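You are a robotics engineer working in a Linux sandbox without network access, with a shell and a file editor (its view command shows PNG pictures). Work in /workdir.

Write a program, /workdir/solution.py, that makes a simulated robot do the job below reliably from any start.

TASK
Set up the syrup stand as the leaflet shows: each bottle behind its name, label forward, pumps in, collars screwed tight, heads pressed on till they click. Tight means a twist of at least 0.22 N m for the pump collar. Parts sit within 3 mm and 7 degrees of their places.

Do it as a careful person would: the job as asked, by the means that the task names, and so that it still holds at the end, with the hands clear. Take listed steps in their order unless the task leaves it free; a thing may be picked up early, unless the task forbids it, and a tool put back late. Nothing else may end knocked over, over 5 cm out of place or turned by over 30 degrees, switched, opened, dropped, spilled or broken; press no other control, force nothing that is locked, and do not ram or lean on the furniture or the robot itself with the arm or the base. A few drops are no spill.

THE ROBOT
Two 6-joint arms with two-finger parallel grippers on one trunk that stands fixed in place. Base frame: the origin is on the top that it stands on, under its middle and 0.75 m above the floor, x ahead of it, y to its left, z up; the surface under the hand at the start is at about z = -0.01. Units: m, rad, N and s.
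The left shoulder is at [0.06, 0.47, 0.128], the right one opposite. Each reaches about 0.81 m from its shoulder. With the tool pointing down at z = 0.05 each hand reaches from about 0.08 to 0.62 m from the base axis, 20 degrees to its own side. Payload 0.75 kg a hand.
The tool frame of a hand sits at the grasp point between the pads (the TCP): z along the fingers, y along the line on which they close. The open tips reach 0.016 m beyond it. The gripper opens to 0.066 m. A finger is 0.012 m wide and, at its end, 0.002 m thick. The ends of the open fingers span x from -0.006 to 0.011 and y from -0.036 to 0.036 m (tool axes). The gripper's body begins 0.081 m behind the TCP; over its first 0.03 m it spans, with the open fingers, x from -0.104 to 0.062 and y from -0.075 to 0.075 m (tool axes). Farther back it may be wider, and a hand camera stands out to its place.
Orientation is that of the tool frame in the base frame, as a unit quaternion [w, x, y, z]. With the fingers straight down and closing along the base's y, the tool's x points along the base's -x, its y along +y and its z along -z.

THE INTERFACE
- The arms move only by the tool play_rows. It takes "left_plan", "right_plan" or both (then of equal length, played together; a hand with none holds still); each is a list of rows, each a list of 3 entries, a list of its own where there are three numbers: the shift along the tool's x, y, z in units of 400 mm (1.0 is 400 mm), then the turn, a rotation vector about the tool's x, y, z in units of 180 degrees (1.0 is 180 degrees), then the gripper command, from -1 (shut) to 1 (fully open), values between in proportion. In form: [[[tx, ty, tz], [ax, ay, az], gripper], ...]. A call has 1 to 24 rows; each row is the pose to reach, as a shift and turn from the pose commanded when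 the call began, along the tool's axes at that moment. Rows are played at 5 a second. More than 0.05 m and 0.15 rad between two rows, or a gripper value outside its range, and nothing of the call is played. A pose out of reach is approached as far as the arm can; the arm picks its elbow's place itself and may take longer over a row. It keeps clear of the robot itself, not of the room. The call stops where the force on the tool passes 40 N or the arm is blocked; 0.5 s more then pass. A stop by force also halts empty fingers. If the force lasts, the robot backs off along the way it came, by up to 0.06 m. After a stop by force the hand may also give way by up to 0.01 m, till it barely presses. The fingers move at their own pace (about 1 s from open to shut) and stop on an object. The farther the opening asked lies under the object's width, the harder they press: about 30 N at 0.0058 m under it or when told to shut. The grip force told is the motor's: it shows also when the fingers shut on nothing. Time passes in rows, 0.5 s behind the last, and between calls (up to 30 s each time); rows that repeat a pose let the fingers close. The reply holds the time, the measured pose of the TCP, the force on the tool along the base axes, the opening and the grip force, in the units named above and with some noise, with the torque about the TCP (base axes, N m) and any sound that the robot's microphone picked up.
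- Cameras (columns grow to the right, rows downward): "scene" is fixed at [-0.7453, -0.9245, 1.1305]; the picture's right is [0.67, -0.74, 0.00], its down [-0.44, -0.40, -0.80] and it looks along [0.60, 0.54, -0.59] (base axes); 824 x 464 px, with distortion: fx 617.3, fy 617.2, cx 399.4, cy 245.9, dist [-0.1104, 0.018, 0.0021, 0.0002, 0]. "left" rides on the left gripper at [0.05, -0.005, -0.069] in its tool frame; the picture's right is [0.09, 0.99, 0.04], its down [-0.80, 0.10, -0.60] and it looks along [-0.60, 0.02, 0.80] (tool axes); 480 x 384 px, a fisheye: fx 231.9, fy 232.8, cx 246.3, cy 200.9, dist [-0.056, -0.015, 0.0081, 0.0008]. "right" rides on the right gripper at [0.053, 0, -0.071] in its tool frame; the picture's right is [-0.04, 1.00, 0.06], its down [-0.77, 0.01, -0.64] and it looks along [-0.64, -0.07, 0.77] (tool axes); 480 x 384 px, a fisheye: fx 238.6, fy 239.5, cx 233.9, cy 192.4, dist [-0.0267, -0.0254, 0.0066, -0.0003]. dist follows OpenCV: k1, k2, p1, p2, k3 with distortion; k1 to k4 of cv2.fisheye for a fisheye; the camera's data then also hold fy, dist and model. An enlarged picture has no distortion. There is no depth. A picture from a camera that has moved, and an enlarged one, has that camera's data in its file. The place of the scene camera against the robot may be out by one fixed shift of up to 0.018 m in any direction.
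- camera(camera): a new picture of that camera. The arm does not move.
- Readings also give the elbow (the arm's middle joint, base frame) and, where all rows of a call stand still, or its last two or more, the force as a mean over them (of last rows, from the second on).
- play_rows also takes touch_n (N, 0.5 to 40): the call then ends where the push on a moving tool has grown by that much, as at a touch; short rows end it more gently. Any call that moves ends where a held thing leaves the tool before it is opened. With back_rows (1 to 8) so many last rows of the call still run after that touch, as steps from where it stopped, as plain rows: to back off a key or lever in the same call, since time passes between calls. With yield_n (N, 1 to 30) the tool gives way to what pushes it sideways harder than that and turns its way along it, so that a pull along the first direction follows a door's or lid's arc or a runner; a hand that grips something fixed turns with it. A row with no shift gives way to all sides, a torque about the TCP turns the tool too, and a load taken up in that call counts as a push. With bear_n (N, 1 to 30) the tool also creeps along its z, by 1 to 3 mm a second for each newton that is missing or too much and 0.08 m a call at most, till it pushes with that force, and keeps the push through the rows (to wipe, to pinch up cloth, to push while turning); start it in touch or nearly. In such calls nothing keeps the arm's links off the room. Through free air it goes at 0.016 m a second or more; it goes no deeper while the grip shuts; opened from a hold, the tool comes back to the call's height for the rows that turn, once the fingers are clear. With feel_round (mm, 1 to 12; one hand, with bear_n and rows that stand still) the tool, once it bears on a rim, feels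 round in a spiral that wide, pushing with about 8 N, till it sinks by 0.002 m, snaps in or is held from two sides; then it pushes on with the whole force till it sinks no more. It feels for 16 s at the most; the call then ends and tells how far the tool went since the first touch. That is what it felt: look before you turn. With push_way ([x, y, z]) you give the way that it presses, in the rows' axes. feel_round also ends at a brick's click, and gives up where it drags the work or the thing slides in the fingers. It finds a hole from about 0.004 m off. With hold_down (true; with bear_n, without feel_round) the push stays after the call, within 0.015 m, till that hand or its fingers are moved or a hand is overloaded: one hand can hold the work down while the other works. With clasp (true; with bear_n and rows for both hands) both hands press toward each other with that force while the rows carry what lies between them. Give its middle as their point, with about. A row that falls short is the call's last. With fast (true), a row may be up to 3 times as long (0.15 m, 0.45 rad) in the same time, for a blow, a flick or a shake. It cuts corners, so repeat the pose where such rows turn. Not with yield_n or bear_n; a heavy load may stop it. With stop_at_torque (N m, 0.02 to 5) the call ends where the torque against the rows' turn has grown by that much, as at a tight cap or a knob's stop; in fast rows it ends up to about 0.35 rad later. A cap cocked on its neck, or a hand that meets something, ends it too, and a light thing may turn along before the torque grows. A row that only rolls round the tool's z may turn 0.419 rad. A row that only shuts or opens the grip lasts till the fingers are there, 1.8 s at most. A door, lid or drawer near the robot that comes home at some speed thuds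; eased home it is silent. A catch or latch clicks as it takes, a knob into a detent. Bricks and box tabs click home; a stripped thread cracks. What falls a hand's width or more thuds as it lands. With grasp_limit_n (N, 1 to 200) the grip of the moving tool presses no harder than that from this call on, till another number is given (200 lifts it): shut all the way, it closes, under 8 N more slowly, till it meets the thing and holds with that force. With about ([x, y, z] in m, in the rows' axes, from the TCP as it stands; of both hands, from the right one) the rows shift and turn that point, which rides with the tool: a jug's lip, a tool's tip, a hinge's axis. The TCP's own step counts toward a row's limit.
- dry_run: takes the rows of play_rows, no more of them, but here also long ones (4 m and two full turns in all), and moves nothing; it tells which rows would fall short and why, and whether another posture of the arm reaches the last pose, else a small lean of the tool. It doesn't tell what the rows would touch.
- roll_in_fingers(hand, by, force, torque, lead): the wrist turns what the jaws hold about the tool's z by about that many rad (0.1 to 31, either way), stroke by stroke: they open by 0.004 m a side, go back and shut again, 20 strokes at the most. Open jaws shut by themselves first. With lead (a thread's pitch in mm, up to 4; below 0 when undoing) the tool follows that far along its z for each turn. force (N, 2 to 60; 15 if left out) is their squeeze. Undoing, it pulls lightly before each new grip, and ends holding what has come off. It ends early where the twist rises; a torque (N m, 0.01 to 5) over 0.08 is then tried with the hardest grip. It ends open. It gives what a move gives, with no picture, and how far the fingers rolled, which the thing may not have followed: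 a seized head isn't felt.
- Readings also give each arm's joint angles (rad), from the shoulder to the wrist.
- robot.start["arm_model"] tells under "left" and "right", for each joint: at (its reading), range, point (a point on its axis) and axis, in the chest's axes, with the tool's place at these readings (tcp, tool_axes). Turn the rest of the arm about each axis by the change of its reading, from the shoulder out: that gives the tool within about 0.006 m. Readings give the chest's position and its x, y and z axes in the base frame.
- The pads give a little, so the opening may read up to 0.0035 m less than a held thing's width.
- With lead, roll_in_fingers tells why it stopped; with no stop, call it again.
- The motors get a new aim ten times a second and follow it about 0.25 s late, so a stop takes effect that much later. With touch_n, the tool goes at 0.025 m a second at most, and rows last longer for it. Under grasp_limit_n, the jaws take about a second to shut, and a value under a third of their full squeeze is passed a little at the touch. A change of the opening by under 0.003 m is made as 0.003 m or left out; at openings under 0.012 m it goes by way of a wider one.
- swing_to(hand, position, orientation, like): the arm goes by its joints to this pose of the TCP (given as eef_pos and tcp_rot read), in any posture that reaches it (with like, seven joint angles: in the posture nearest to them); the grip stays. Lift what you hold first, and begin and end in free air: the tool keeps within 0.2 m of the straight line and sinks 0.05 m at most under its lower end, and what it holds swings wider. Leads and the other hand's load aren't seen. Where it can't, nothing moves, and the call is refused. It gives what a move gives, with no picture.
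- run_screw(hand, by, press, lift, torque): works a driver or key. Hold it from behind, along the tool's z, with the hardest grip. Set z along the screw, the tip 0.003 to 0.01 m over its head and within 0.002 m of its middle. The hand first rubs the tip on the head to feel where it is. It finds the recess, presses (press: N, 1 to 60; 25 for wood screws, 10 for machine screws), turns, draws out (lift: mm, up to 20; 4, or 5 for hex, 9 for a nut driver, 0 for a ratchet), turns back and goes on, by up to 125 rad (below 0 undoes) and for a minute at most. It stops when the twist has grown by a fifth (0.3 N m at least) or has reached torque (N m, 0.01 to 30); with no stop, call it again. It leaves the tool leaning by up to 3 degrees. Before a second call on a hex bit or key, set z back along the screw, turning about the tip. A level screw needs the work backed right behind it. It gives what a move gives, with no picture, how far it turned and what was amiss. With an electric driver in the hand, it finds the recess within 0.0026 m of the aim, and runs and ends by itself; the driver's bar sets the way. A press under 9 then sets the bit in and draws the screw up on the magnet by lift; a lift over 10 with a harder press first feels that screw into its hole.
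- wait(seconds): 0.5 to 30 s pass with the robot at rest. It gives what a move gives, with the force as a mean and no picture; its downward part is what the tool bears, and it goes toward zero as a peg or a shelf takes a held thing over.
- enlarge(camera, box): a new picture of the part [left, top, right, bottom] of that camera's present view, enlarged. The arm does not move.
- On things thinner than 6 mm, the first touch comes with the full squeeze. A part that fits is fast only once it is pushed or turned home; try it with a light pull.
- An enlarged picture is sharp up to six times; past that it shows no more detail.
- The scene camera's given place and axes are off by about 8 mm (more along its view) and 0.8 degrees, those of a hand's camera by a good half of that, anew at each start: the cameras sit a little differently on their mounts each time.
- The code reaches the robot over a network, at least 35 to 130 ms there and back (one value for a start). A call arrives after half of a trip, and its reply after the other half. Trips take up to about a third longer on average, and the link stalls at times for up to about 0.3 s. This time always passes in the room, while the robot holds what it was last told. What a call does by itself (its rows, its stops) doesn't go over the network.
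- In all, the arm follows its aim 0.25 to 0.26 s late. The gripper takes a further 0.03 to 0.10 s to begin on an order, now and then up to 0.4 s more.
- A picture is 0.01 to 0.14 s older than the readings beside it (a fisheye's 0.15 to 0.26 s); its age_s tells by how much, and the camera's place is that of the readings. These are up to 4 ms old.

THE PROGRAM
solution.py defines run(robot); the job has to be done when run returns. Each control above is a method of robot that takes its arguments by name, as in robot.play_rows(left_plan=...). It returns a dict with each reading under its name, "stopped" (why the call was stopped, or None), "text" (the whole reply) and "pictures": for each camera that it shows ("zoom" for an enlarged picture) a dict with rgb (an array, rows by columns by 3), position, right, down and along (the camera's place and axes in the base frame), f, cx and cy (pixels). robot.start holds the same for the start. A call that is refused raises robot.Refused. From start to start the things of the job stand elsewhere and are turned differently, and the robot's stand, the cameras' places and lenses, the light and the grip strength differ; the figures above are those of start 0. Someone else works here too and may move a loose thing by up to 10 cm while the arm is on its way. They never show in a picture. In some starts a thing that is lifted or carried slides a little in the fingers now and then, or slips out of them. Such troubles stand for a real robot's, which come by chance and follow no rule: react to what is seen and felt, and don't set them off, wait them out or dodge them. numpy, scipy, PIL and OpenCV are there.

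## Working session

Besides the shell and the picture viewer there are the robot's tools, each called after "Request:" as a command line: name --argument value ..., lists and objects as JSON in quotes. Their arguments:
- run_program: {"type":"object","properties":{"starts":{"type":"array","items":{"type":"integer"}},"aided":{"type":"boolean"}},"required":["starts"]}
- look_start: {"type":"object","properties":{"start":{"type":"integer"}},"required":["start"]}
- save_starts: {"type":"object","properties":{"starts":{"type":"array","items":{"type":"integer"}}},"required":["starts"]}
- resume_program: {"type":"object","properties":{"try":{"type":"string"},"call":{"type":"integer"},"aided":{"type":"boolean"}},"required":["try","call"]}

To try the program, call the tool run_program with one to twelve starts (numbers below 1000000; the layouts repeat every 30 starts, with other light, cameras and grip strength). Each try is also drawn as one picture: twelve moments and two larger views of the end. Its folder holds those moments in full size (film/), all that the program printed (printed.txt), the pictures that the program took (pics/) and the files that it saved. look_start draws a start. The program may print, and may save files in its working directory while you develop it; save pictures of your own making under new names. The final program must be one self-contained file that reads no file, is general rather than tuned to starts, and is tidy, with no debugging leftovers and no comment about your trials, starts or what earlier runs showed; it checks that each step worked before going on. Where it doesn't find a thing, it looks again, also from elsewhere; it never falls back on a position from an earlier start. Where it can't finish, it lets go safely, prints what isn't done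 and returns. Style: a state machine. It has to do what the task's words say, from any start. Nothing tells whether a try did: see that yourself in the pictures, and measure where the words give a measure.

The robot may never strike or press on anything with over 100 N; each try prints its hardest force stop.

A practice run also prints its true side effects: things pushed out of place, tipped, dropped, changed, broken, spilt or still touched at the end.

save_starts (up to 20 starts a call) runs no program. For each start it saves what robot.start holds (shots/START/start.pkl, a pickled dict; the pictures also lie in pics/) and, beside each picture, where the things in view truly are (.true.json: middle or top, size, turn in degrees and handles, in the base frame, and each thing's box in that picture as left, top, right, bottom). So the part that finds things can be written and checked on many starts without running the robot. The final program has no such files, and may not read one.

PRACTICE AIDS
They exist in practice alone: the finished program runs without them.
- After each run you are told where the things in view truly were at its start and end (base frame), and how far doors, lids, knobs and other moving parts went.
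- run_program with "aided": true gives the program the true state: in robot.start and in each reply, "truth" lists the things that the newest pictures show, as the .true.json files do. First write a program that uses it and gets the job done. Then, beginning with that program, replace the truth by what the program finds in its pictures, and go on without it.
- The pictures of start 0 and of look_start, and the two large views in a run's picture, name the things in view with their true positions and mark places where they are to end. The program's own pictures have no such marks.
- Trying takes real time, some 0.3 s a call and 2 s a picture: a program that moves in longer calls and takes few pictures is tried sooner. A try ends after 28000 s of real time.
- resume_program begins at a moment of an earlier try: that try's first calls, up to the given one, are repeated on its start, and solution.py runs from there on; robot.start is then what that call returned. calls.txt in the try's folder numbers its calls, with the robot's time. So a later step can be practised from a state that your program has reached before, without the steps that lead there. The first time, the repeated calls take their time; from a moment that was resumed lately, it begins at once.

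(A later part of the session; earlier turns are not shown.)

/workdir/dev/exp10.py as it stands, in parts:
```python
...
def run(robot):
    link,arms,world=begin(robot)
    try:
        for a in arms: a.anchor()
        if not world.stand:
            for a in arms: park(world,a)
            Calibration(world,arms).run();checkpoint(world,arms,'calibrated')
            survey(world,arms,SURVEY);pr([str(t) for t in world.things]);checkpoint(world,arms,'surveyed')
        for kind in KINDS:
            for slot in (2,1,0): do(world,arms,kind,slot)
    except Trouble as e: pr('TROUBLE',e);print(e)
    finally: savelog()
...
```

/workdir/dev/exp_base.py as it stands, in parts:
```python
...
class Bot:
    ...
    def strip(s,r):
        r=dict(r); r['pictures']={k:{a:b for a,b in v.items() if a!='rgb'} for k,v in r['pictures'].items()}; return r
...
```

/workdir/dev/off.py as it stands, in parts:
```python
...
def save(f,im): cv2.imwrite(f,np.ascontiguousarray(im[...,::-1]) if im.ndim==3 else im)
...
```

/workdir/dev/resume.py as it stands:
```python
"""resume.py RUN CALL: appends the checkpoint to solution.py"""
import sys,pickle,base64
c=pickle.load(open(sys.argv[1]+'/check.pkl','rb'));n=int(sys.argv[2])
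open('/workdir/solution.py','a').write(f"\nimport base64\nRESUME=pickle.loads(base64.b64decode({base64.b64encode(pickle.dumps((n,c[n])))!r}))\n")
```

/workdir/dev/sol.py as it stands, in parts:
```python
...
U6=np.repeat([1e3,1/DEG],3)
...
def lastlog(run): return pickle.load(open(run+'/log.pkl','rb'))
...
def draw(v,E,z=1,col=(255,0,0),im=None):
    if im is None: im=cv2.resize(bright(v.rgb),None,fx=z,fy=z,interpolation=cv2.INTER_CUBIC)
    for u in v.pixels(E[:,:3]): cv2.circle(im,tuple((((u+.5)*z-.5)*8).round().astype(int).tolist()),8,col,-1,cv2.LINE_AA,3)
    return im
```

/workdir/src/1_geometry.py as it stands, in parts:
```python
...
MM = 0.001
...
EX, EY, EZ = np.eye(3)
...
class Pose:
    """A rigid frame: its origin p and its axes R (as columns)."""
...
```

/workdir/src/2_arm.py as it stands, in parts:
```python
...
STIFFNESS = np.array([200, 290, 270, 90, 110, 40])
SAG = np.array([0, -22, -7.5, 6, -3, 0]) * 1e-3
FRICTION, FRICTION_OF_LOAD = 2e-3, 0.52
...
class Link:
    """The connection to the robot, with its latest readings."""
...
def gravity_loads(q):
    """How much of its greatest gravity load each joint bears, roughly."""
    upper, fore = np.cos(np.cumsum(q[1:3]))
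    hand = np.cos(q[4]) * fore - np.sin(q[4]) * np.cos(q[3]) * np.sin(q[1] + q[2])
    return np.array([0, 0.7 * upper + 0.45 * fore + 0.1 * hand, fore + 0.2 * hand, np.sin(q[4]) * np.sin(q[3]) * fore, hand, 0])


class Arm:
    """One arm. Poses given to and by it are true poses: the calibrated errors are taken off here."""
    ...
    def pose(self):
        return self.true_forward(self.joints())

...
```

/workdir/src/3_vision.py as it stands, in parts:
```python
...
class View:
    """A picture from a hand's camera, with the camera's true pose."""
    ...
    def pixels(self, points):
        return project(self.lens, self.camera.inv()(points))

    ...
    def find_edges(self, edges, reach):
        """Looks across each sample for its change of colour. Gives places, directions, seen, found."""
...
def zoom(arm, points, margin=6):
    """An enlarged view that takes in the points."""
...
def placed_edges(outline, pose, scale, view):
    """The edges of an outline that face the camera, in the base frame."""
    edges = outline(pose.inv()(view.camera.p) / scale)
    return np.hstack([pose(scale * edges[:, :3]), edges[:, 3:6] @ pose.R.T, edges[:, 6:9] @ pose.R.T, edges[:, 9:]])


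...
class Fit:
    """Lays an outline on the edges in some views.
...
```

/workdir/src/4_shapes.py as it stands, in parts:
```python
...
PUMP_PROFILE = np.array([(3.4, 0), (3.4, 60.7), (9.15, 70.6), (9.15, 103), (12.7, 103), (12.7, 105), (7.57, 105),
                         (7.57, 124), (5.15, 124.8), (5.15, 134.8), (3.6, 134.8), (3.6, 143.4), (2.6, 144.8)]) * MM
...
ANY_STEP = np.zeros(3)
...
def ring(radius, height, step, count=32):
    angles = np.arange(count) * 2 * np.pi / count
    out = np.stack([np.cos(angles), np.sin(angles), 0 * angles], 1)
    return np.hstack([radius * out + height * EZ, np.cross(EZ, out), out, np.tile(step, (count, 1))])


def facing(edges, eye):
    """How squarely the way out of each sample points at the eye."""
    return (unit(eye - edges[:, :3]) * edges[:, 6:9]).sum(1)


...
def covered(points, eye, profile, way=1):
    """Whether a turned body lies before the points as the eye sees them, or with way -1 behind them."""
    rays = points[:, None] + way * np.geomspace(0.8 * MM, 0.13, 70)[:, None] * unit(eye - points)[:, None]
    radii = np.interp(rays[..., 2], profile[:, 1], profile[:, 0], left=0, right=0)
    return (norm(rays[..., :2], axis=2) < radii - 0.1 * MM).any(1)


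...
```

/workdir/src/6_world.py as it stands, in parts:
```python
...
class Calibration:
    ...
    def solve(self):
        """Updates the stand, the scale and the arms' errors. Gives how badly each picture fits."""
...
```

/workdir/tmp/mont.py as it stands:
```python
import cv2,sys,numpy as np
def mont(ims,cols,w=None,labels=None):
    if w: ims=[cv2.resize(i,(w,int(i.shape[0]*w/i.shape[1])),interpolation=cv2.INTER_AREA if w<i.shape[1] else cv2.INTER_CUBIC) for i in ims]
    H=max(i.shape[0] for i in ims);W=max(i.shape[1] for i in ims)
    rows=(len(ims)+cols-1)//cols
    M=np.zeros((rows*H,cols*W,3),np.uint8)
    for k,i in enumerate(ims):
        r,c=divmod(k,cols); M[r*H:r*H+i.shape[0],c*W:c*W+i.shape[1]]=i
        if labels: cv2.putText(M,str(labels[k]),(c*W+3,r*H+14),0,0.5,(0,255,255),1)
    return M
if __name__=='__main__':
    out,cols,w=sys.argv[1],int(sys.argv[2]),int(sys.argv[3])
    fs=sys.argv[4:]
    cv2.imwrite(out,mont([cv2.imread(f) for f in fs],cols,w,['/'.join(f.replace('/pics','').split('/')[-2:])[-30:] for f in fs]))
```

```bash
cd /workdir && cat runs/022_start0/out.txt | ./sq 170 | head -90
```

```text
[2] MOVE cherry bottle 1 True .88 left [12.41 25.06 -.3] -102.44607628094604
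[6] measure cherry bottle True .89 54 d [.61 .45 -.32 .02 -.14 .01] at [427.26 294.88 -10.15] 12.4 ([.423, .297, .046], 12.0, [-.01, .103])
[10] gap .0477 30.2
[11] hold cherry bottle .92 36 d [1.37 -.13 -.9 -.03 -.12 -.] pinch [4.98 -.15 9.05] ([.423, .296, .046], 13.0, [-.01, .103])
[12] gap .0477 30.0
[13] hold cherry bottle .95 36 d [-.79 .42 .61 -.23 -.78 .16] pinch [4.89 -.01 9.35] ([.422, .296, .064], 13.0, [.007, .12])
[15] gap .0477 30.0
[16] hold cherry bottle .89 34 d [-.87 .08 .7 -.14 -.91 .06] pinch [4.84 -.08 9.69] ([.365, -.043, .091], -102.0, [.034, .148])
[17] measure stand True .89 110 d [.27 -.16 -.15 .02 -.09 .21] at [359.08 -43.01 20.06] -102.2 ([.357, -.042, .005], -102.0, [-.01, .02])
[18] n -10.2 0 off [-1. -2.1 1.3 .4 .4 -.1] z 22.8 F [0 0 -2]
[19] n .0 0 off [.8 -.9 1.9 .3 .5 .] z 22.2 F [-2 4 -4]
[20] n -4.0 .0 off [. -.1 -4.3 .5 .7 .1] z 17.3 F [0 -1 -1]
[21] n -4.0 .0 off [-.9 .4 -.4 .6 .8 -.2] z 13.4 F [1 0 -1]
[22] n -4.0 .0 off [-.8 .2 -21.3 .6 .8 -.2] z 10.2 F [1 0 -1]
[23] n -4.0 .0 off [-.7 .5 -18.6 .7 .8 -.2] z 7.6 F [0 -1 0]
[24] n -4.0 .0 off [-.6 .6 -15.1 .6 .8 -.2] z 4.0 F [0 -1 0]
[25] n -4.0 .0 off [-1. .8 -11.8 .5 .8 -.2] z .8 F [0 0 -1]
[26] n -4.0 .0 off [-1. 1.7 -10.6 .8 .6 -.2] z -.4 F [0 1 1]
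[27] n -4.0 2.0 off [-1. 1.8 -10.4 1. .3 -.5] z -.6 F [-4 8 4]
[28] n -4.0 4.0 off [-1. 1.6 -10.4 1. .3 -.5] z -.7 F [-3 4 6]
[31] measure cherry bottle True .92 55 d [-.21 1.35 .58 .36 .42 -.41] at [368.22 -44.98 -.07] -102.1 ([.366, -.044, .056], -102.0, [-.001, .112])
[31] rel [1.11 -.41 .81 -.57 .07 .31]
[31] CHECKPOINT 205 bottle 1 327.8
[31] MOVE vanilla bottle 0 True 1.02 left [-137.72 15.11 .08] -102.24537514699738
[34] measure vanilla bottle True .88 68 d [-.42 .39 .82 -.14 .05 .2] at [171.56 132.72 -10.29] -137.5 ([.169, .133, .046], -138.0, [-.01, .103])
[38] gap .0477 30.0
[39] hold vanilla bottle .77 27 d [-.25 .33 -.68 -.31 -.68 .13] pinch [3.9 . 9.15] ([.169, .133, .046], -138.0, [-.01, .103])
[40] gap .0477 30.3
[41] hold vanilla bottle .86 30 d [.04 .08 -.15 -.28 -.43 .13] pinch [4.35 -.21 8.9] ([.169, .134, .064], -138.0, [.008, .121])
[42] gap .0477 29.9
[43] hold vanilla bottle .89 32 d [-.12 .07 .43 .16 .56 -.11] pinch [3.69 .04 9.46] ([.381, .029, .092], -102.0, [.035, .149])
[44] measure stand True .89 51 d [.74 .06 .4 -.3 .06 .11] at [359.82 -42.95 20.46] -102.1 ([.357, -.042, .005], -102.0, [-.01, .02])
[45] n -10.7 0 off [-.1 . 2.4 -.6 -.2 -.1] z 22.1 F [2 -1 -1]
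[46] n 2.4 0 off [.1 .8 -.7 -.5 -.4 -.1] z 25.2 F [1 0 -7]
[47] n -4.0 .0 off [-1. .3 -8.4 -.3 -.3 .1] z 21.9 F [0 0 -1]
[48] n -4.0 .0 off [-.5 -.5 -5.1 -.4 -.3 .] z 18.6 F [0 -1 -1]
[49] n -4.0 .0 off [-. -.1 -1.4 -.4 -.3 -.] z 14.9 F [1 -1 -2]
[50] n -2.0 .0 off [.3 .4 1.5 -.2 -.3 .1] z 12.0 F [1 -1 -1]
[51] n -4.0 .0 off [.8 -.4 -18.7 -.4 -.4 .2] z 8.1 F [0 -1 -1]
[52] n -4.0 .0 off [.3 -.1 -16.3 -.3 -.3 .1] z 5.7 F [-1 -1 -1]
[53] n -4.0 .0 off [-.2 .1 -12.7 -.3 -.2 .1] z 2.1 F [1 0 -1]
[54] n -4.0 .0 off [-.6 .2 -10.8 -.4 -.2 .1] z .2 F [0 0 -1]
[55] n -4.0 .0 off [-.6 .5 -10.4 -.2 -.2 .] z -.2 F [2 -1 9]
[56] n -4.0 2.0 off [-.6 .7 -10.3 -.1 -.1 .1] z -.3 F [-1 1 9]
[57] n -4.0 4.0 off [-.7 .7 -10.3 . -. .1] z -.3 F [0 0 9]
[60] measure vanilla bottle True .86 63 d [-.13 .26 .04 -.39 -.07 -1.6] at [384.63 28.98 -.24] -103.8 ([.382, .031, .056], -102.0, [-.001, .112])
[60] rel [1.15 -.44 .32 -.73 .04 -1.59]
[60] CHECKPOINT 234 bottle 2 367.2
[60] MOVE pump 2 True .42 right [177. 19.43 -.02] 107.880472832072
[65] measure pump True .86 83 d [.52 -1.07 -.68 -.09 .42 -.] at [420.3 -379.42 3.9] -33.0 ([.417, -.377, .071], -29.0, [.001, .142])
[69] gap .0133 29.6
[70] hold pump .73 85 d [.19 -.55 .23 .34 .24 -.12] pinch [3.25 .16 10.39] ([.417, -.377, .071], -29.0, [.001, .142])
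[71] gap .0133 30.0
[72] hold pump .84 100 d [-.1 .35 .14 -.16 .01 .06] pinch [3.13 .18 10.53] ([.417, -.377, .184], -30.0, [.113, .254])
[73] gap .0133 30.5
[74] hold pump .85 101 d [.15 .26 -.11 -.12 .04 .04] pinch [3.2 .19 10.45] ([.351, -.117, .193], -98.0, [.123, .263])
[75] measure mint bottle True .91 83 d [-.67 -1.04 .48 .68 -.4 -1.08] at [350.94 -119.75 .64] -103.5 ([.349, -.118, .056], -103.0, [-.001, .112])
[76] n -3.1 0 off [-.8 -.5 -.4 .2 -.3 -.] z 121.9 F [6 6 3]
[78] n -4.0 .0 off [-.8 -.3 -55.4 . .2 -.1] z 138.7 F [2 2 2]
[79] n -4.0 .0 off [.4 .3 -51.3 . -. .] z 134.6 F [1 0 2]
[80] n -4.0 .0 off [.3 .4 -48.6 -. .1 .1] z 131.9 F [1 0 1]
[81] n -4.0 .0 off [-.2 .2 -45.6 -.1 .3 .2] z 128.9 F [2 2 2]
[82] n -4.0 .0 off [.1 1. -41.9 -. .3 .1] z 125.2 F [2 2 2]
[83] n -4.0 .0 off [-.3 .7 -39.5 -.1 .5 .2] z 122.8 F [1 -1 2]
[84] n -4.0 .0 off [-.3 .6 -38.1 -.1 .6 -.] z 121.4 F [1 0 3]
[85] n -4.0 .0 off [-.4 .6 -37.7 -.1 .6 -.] z 121.0 F [0 0 3]
[86] n -4.0 1.5 off [-.2 .7 -35.6 -.2 .6 -.1] z 118.8 F [2 0 4]
[87] n -4.0 .0 off [.1 .3 -34. -.3 .6 .] z 117.3 F [0 0 3]
[88] n -4.0 .0 off [. .1 -32.6 -.4 .6 .1] z 115.9 F [1 0 2]
[89] n -4.0 .0 off [.7 .3 -30.3 -.3 .5 .1] z 113.6 F [1 0 2]
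[90] n -4.0 .0 off [.6 .4 -28.9 -.3 .5 .2] z 112.1 F [0 1 2]
[91] n -4.0 .0 off [.5 .3 -26.9 -.2 .3 .3] z 110.2 F [1 1 2]
[92] n -4.0 .0 off [-.3 -.4 -24.9 -.3 .4 .3] z 108.2 F [0 1 2]
[93] n -4.0 .0 off [-.3 -.1 -22.9 -.3 .4 .3] z 106.2 F [1 0 2]
[94] n -4.0 .0 off [-.2 -.5 -20.6 -.4 .4 .3] z 103.9 F [1 1 4]
[95] n -4.0 .0 off [.6 .2 -18.3 -.3 .4 .1] z 101.6 F [2 1 2]
[96] n -4.0 .0 off [.8 -. -16.7 -.4 .3 .1] z 99.9 F [1 0 3]
[97] n -4.0 .0 off [.7 . -14.6 -.3 .3 .2] z 97.9 F [1 0 3]
[98] n -4.0 .0 off [. -.3 -11.6 -.3 .3 .2] z 94.9 F [0 1 3]
[99] n -4.0 .0 off [-.4 -.8 -10.7 -.6 .3 .3] z 94.0 F [1 0 5]
[100] n -4.0 1.5 off [-.8 -1.7 -10.8 -.8 .6 .3] z 94.1 F [2 1 12]
[101] n -4.0 3.0 off [-.9 -1.8 -10.8 -.9 .7 .4] z 94.1 F [2 0 13]
[104] measure pump True .74 74 d [-2.23 -2.52 .46 -.64 .56 .] at [350.55 -119.29 14.53] -102.5 ([.349, -.118, .082], -98.0, [.012, .153])
[104] rel [-1.1 -.73 1.73 .24 -.13 -.39]
[104] CHECKPOINT 278 pump 4 433.7
[104] MOVE pump 1 True .42 right [177.01 19.49 -.04] 17.88047283207198
[107] measure pump True .84 81 d [.27 -1.11 -.89 -.1 .44 -.] at [378.48 -350.48 3.7] -33.0 ([.376, -.348, .071], 17.0, [.001, .142])
[111] gap .0133 30.3
[112] hold pump .68 79 d [.2 -.01 .56 .09 .06 -.03] pinch [3.6 .18 10.59] ([.376, -.348, .071], 17.0, [.001, .142])
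[113] gap .0133 30.0
```

```bash
cd /workdir && grep -v '  n ' runs/022_start0/out.txt | tail -n 14 | ./sq 170; cat > tmp/d1.py <<'E'
import sys; sys.path.insert(0,'dev')
from sol import *
np.set_printoptions(precision=1,formatter={'float':lambda x:f'{x:5.1f}'},linewidth=200)
D=[d for r in sys.argv[1:] for d in pickle.load(open(r+'/drives.pkl','rb')) if d['learn']>0]
print(len(D))
for j in range(6):
    X=np.array([[1,gravity_loads(d['q'])[j],d['ways'][j],d['ways'][j]*abs(gravity_loads(d['q'])[j]),(d['held']=='bottle')*d['J'][2,j]/STIFFNESS[j]*1e3,(d['held']=='bottle')*abs(d['J'][2,j])/STIFFNESS[j]*1e3*d['ways'][j]] for d in D]);y=np.array([(d['aim']-d['q'])[j]*1e3 for d in D])
    m=abs(X[:,2])>.99;x=np.linalg.solve(X[m].T@X[m]+.05*np.eye(6),X[m].T@y[m]);print(j,m.sum(),'const sag fr frload W Wfr',x,'res',(y[m]-X[m]@x).std().round(1))
M=np.array([d['miss']*U6 for d in D if d['rows']>8]);print('long miss',np.sqrt((M**2).mean(0)),abs(M).max(0))
E
python3 tmp/d1.py runs/022_start0; sed -i "s/^KINDS=.*/KINDS=('collar',)/; s/for slot in (2,1,0): do/for slot in SLOTS: do/" dev/exp10.py; echo "SLOTS=(2,)" >> dev/exp10.py; python3 -c "
import pickle;print(list(pickle.load(open('runs/022_start0/check.pkl','rb'))))"
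```

```text
[114] hold pump .81 95 d [.25 -.06 .1 .02 .21 -.01] pinch [3.46 .15 10.84] ([.375, -.348, .182], 17.0, [.112, .252])
[116] gap .0133 30.3
[117] hold pump .89 103 d [.23 .34 -.19 -.15 .07 .05] pinch [3.56 .19 10.7] ([.368, -.043, .194], -142.0, [.123, .264])
[118] measure cherry bottle True .87 84 d [-.98 . .66 .67 -.16 .59] at [367.97 -45. .99] -101.4 ([.366, -.044, .056], -102.0, [-.001, .112])
[144] measure pump True .83 83 d [-1.92 -2.02 .87 -1.28 .62 -.] at [368.67 -44.36 14.87] 168.5 ([.367, -.043, .082], -142.0, [.012, .153])
[144] rel [-.28 .51 1.91 .53 -.27 -89.34]
[144] CHECKPOINT 318 pump 6 492.6
[144] MOVE pump 0 True .28 right [177. 29.56 .01] 62.88047283207197
[148] measure pump True .83 84 d [-1.33 -1.52 -1.09 -.13 .36 -.] at [335.43 -322.11 3.04] -33.0 ([.333, -.319, .071], -48.0, [.001, .142])
[152] gap .0133 29.5
[153] hold pump .76 99 d [.64 -.13 -.54 .13 .09 -.07] pinch [3.99 .16 9.55] ([.333, -.32, .071], -48.0, [.001, .142])
[154] gap .0133 30.5
[155] hold pump .82 107 d [.35 .12 -.08 -.07 .28 .04] pinch [3.85 .12 9.75] ([.333, -.32, .184], -48.0, [.114, .254])
[155] TROUBLE the right arm finds no clear way
46
0 23 const sag fr frload W Wfr [  0.3   0.0   1.9   0.0   0.0   0.0] res 1.5
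1 38 const sag fr frload W Wfr [ -0.6 -22.2   7.1   7.4   3.3   2.3] res 2.4
2 45 const sag fr frload W Wfr [  1.2 -12.4  -2.1  13.3   2.0  -5.7] res 3.9
3 40 const sag fr frload W Wfr [ -0.4   9.0   2.1  -0.1   4.1   0.9] res 1.9
4 46 const sag fr frload W Wfr [  2.1   0.6   3.9  -0.7  11.9  -9.3] res 3.4
5 42 const sag fr frload W Wfr [ -0.2   0.0   2.0   0.0   0.0   0.0] res 3.1
long miss [  0.7   1.0   2.2   0.1   0.3   0.2] [  1.6   2.8   4.4   0.3   0.7   0.4]
[205, 234, 278, 318]
```

```bash
cd /workdir && sed -i 's/SAG = np.array(\[0, -22, -7.5, 6, -3, 0\])/SAG = np.array([0, -22.5, -10, 8, -1, 0])/' src/2_arm.py && ./mk dev/hooks.py dev/exp10.py && python3 dev/resume.py runs/022_start0 318; tail -2 runs/022_start0/calls.txt | cut -c1-100
```

```text
1746 solution.py
328 514.6 s play_rows
329 514.6 s enlarge
```

Request:
resume_program --try "022_start0" --call 318 --aided true

```text
start 0: the program ran to its end; ended at 515 s after 15 calls; force stops 0; side effects: sy collar2 is still touched; picture: runs/023_start0/film.png
truly, at the start (base frame, m): vanilla syrup bottle middle [0.169, 0.133, 0.046], turned -138.0 degrees; syrup pump middle [0.334, -0.319, 0.071], turned -47.0 degrees; cherry syrup bottle middle [0.423, 0.297, 0.046], turned 12.0 degrees; syrup pump middle [0.376, -0.348, 0.071], turned 18.0 degrees; mint syrup bottle middle [0.455, 0.148, 0.046], turned -90.0 degrees; syrup pump middle [0.417, -0.377, 0.071], turned -29.0 degrees; pump collar middle [0.313, 0.175, -0.002], turned -119.0 degrees; pump head middle [0.271, -0.2, 0.0], turned 152.0 degrees; pump collar middle [0.248, 0.109, -0.002], turned -18.0 degrees; pump head middle [0.188, -0.111, 0.0], turned -100.0 degrees; pump collar middle [0.236, 0.015, -0.002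], turned -126.0 degrees; pump head middle [0.152, -0.163, 0.0], turned -98.0 degrees; pump holder middle [0.376, -0.348, 0.046], turned -35.0 degrees; syrup stand middle [0.357, -0.042, 0.005], turned -102.0 degrees; syrup stand leaflet middle [0.562, -0.066, 0.123], turned -100.0 degrees; wooden hopper lid middle [0.377, 0.405, 0.0], turned -111.0 degrees
truly, at the end (base frame, m): vanilla syrup bottle middle [0.382, 0.031, 0.056], turned -102.0 degrees; syrup pump middle [0.333, -0.319, 0.071], turned -48.0 degrees; cherry syrup bottle middle [0.366, -0.044, 0.056], turned -102.0 degrees; syrup pump middle [0.367, -0.043, 0.082], turned -142.0 degrees; mint syrup bottle middle [0.349, -0.118, 0.056], turned -103.0 degrees; syrup pump middle [0.349, -0.118, 0.082], turned -98.0 degrees; pump collar middle [0.313, 0.175, -0.002], turned -119.0 degrees; pump head middle [0.271, -0.2, 0.0], turned 152.0 degrees; pump collar middle [0.248, 0.109, -0.002], turned -18.0 degrees; pump head middle [0.188, -0.111, 0.0], turned -100.0 degrees; pump collar middle [0.349, -0.133, 0.199], turned 147.0 degrees; pump head middle [0.152, -0.163, 0.0], turned -98.0 degrees; syrup stand middle [0.357, -0.042, 0.005], turned -102.0 degrees; syrup stand leaflet middle [0.562, -0.066, 0.123], turned -100.0 degrees; copper grounds spout middle [0.296, 0.534, 0.009], turned -136.0 degrees; pump holder middle [0.374, -0.348, 0.046], turned -35.0 degrees
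the pump is not where it was
```

```bash
cd /workdir && wc -l runs/023_start0/out.txt; cat runs/023_start0/out.txt | ./sq 150 | head -60
```

```text
8 runs/023_start0/out.txt
[2] MOVE collar 2 True 1.02 right [-. 9.81 .05] -87.11952716792801
[5] measure collar True .91 64 d [-.85 -.75 .85 -.1 -.37 -.] at [238. 13.39 -8.71] .0 ([.236, .015, -.002], -126.0, [-.01, .006])
[9] gap .0319 29.9
[10] hold collar .9 47 d [-1.32 .28 -2.04 .12 -2.01 -.02] pinch [2.48 .3 7.91] ([.236, .014, -.002], -126.0, [-.01, .006])
[11] gap .0319 30.4
[12] hold collar .92 48 d [-.26 -.08 .38 -.13 -1.05 .02] pinch [2.38 .2 8.27] ([.236, .014, .015], -127.0, [.007, .023])
[15] measure pump False .49 45 d [2.01 2.81 -4.15 -.42 -.46 -.] at [352.56 -116.48 10.38] -102.5 ([.349, -.118, .082], -98.0, [.012, .153])
[15] TROUBLE the pump is not where it was
```

```bash
cd /workdir && ls runs/023_start0/pics | tail -8; ls runs/022_start0/pics | grep png | tail -12; python3 tmp/mont.py tmp/a.png 3 400 $(ls runs/023_start0/pics/*zoom.png | tail -4) $(ls runs/022_start0/pics/*zoom.png | tail -5 | head -2)
```

```text
368_zoom.json
368_zoom.png
373_zoom.json
373_zoom.png
375_zoom.json
375_zoom.png
378_zoom.json
378_zoom.png
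288_zoom.png
289_zoom.png
319_zoom.png
322_zoom.png
328_zoom.png
330_zoom.png
333_zoom.png
334_zoom.png
362_zoom.png
366_zoom.png
371_zoom.png
373_zoom.png
```

View /workdir/tmp/a.png

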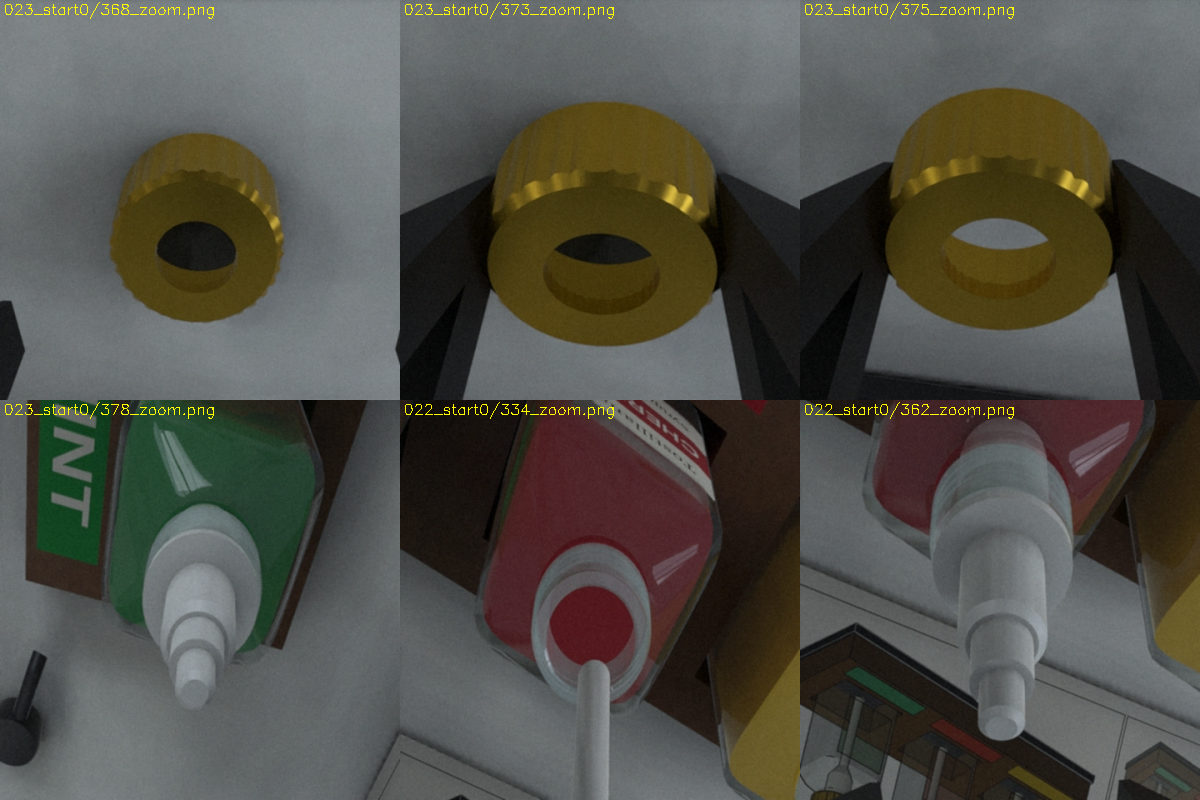

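```bash
cd /workdir && df -h . | tail -1 && cat dev/off.py | head -30 && cat >> dev/sol.py <<'E'
def runviews(run,base=None):
    """zoom views of a (possibly resumed) run, with the notes printed after them"""
    from PIL import Image
    L=lastlog(run);C=pickle.load(open((base or run)+'/check.pkl','rb'));c=C[max(C)]
    link=Link(types.SimpleNamespace(start=c['start'],Refused=Exception));A={h:Arm(link,h) for h in('left','right')}
    for a,d in zip(A.values(),c['arms']): a.errors=d['errors']
    N=[n for n,l in enumerate(L) if l[0]=='enlarge'];F=sorted(glob.glob(run+'/pics/*zoom.png'),key=lambda f:int(f.split('/')[-1].split('_')[0]))[-len(N):]
    notes={}
    for l in open(run+'/out.txt'):
        if l.startswith('[') and ('] measure' in l or '] hold' in l): notes.setdefault(int(l[1:l.index(']')]),l[l.index(']')+2:].strip())
    V={}
    for n,f in zip(N,F):
        link.readings=next(l[2] for l in L[n::-1] if 'time_s' in l[2])
        v=View(A[L[n][1]['camera']],dict(L[n][2]['pictures']['zoom'],rgb=np.array(Image.open(f).convert('RGB'))));v.note=notes.get(n,'');v.truth=L[n][2].get('truth');v.file=f;V[n]=v
    return V,c
E
cat > tmp/p1.py <<'E'
import sys; sys.path.insert(0,'dev')
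from sol import *
V,c=runviews('runs/022_start0');V2,_=runviews('runs/023_start0','runs/022_start0');k=c['scale']
ims=[]
for v,p in ((V[104],(350.55,-119.29,14.53)),(V2[15],(350.55,-119.29,14.53)),(V[144],(368.67,-44.36,14.87)),(V[65],(420.3,-379.42,3.9))):
    g=Pose(np.array(p)*MM);f=Fit(seated_pump_outline,k,[v],g,[.01,.01,.003,.003,.003,1e-4],MM)
    print(f.match,f.pose.p*1e3)
    ims.append(draw(v,placed_edges(seated_pump_outline,f.pose,k,v),1.5))
f=Fit(seated_pump_outline,k,[V[104],V2[15]],Pose(np.array((350.55,-119.29,14.53))*MM),[.01,.01,.003,.003,.003,1e-4],MM);print(f.match,f.pose.p*1e3)
save('tmp/a.png',np.vstack([np.hstack(ims[:2]),np.hstack(ims[2:])]))
E
python3 tmp/p1.py
```

```text
/dev/vda        252G  2.0G   80G   3% /
import sys,json,pickle,glob,cv2,numpy as np,re
sys.path[:0]=['/workdir/dev','/workdir/tmp']
from kin import *
from mont import mont
np.set_printoptions(suppress=True,linewidth=220,precision=3)
def loadpic(f):
    p=json.load(open(f[:-4]+'.json'))
    for k in ('position','right','down','along','dist'):
        if k in p: p[k]=np.array(p[k],float)
    p['rgb']=cv2.imread(f)[:,:,::-1].copy(); p['file']=f
    return p
def loadrun(d):
    L=pickle.load(open(glob.glob(d+'/**/log.pkl',recursive=True)[0],'rb'))
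    fs=sorted([f for f in glob.glob(d+'/pics/*.png') if not f.split('/')[-1].startswith('000')],key=lambda f:int(f.split('/')[-1].split('_')[0]))
    out=[];last=L[0][2];i=0
    for n,(name,kw,r) in enumerate(L):
        if 'time_s' in r: last=r
        if name in('camera','enlarge'):
            p=loadpic(fs[i]);i+=1; p['cam']=kw['camera'];p['read']=last;p['n']=n;p['truth']=r.get('truth');p['zoom']=name=='enlarge';out.append(p)
    return L,out
def camR(p):
    u,_,vt=np.linalg.svd(np.array([p['right'],p['down'],p['along']]).T);return u@vt
def proj(p,X,C=None,R=None):
    C=p['position'] if C is None else C; R=camR(p) if R is None else R
    d=(np.asarray(X,float)-C)@R
    x,y,z=d[...,0],d[...,1],d[...,2]
    m=p.get('model')
    if m=='fisheye':
        r=np.hypot(x,y)+1e-12;t=np.arctan2(r,z);k=p['dist'];t2=t*t
        s=t*(1+t2*(k[0]+t2*(k[1]+t2*(k[2]+t2*k[3]))))/r;x,y=x*s,y*s
0.7425742574257426 [ 350.51 -119.31   14.49]
0.7526881720430108 [ 351.75 -119.11   15.39]
0.81 [368.32 -44.45  14.81]
0.865979381443299 [ 420.21 -379.45    3.76]
0.4845360824742268 [ 350.29 -119.39   13.97]
```

View /workdir/tmp/a.png

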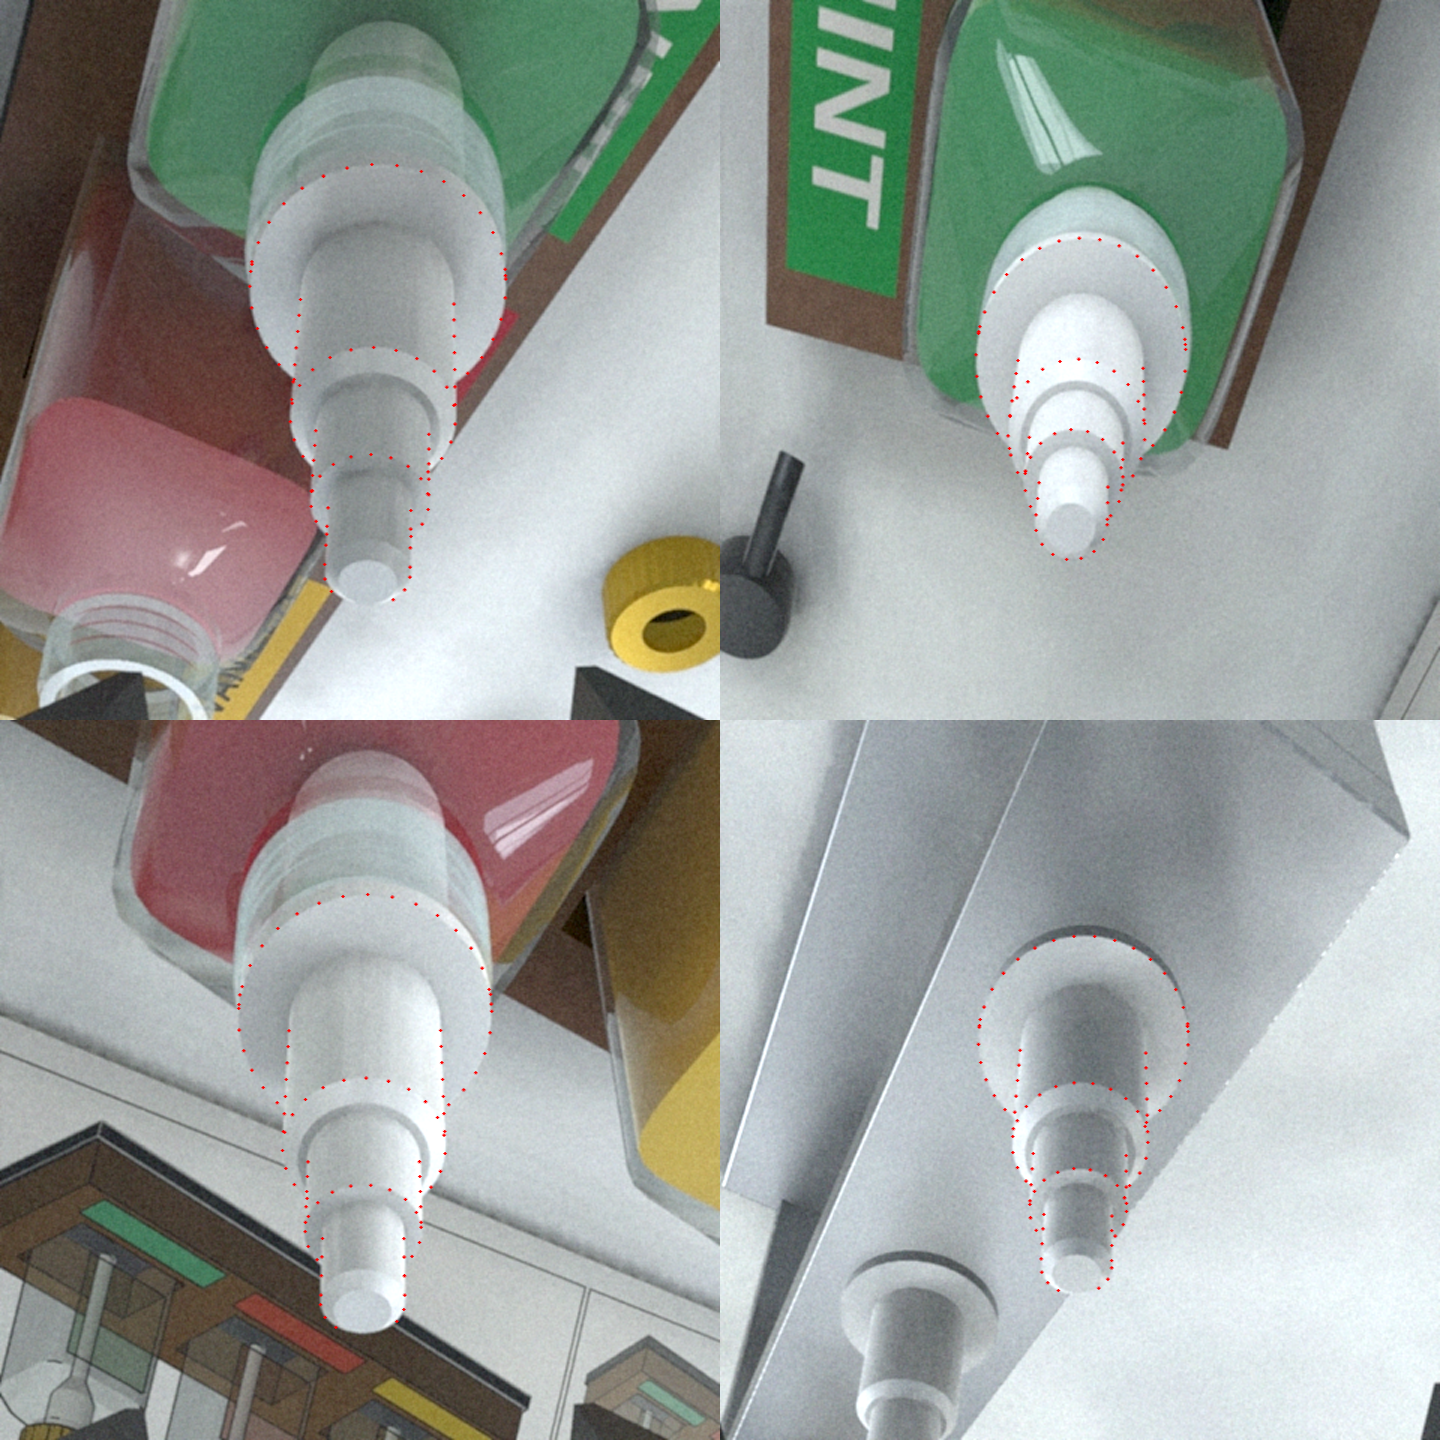

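```bash
cd /workdir && cat > tmp/p2.py <<'E'
import sys; sys.path.insert(0,'dev')
from sol import *
V,c=runviews('runs/022_start0');V2,_=runviews('runs/023_start0','runs/022_start0');k=c['scale']
S=[]
for v,p in ((V[104],(350.55,-119.29,14.53)),(V2[15],(350.55,-119.29,14.53)),(V[144],(368.67,-44.36,14.87)),(V[65],(420.3,-379.42,3.9)),(V[107],(378.48,-350.48,3.7))):
    S.append((v,Fit(seated_pump_outline,k,[v],Pose(np.array(p)*MM),[.01,.01,.003,.003,.003,1e-4],MM).pose))
for r,z in ((12.7,105),(7.57,105),(7.57,124),(6,125.5),(5.15,125.5),(5.15,134.8),(3.6,134.8),(3.6,143.6),(2.5,144.8)):
    x=np.array([r,z])*MM
    for it in range(4):
        A=[];b=[]
        for v,P in S:
            def ol(eye):
                e=ring(x[0],x[1],ANY_STEP,60);e=e[~covered(e[:,:3]+e[:,6:9]*.3*MM,eye,PUMP_PROFILE)];return e if r<3 else e[facing(e,eye)>-.1]
            E=placed_edges(ol,P,k,v);at,n,seen,f=v.find_edges(E,3);E,at,n=E[f],at[f],n[f];h=v.pixels(E[:,:3])
            A.append(np.stack([((v.pixels(E[:,:3]+1e-5*d)-h)*n).sum(1)/1e-5 for d in (E[:,6:9],EZ)],1));b.append(((at-h)*n).sum(1))
        A=np.vstack(A);b=np.concatenate(b);w=1/(1+b**2);x=x+np.linalg.solve(A.T@(A*w[:,None]),A.T@(b*w))
    print(r,z,x*1e3,len(b),np.median(abs(b)).round(2))
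E
python3 tmp/p2.py
```

```text
12.7 105 [ 12.73 105.11] 153 0.43
7.57 105 [  7.58 104.98] 159 0.44
7.57 124 [  7.64 124.1 ] 143 0.33
6 125.5 [  6.11 125.45] 159 0.18
5.15 125.5 [  5.27 125.61] 159 0.21
5.15 134.8 [  5.24 134.97] 157 0.38
3.6 134.8 [  3.6  134.91] 164 0.44
3.6 143.6 [  3.65 143.3 ] 158 0.5
2.5 144.8 [  2.48 144.45] 298 0.49
```

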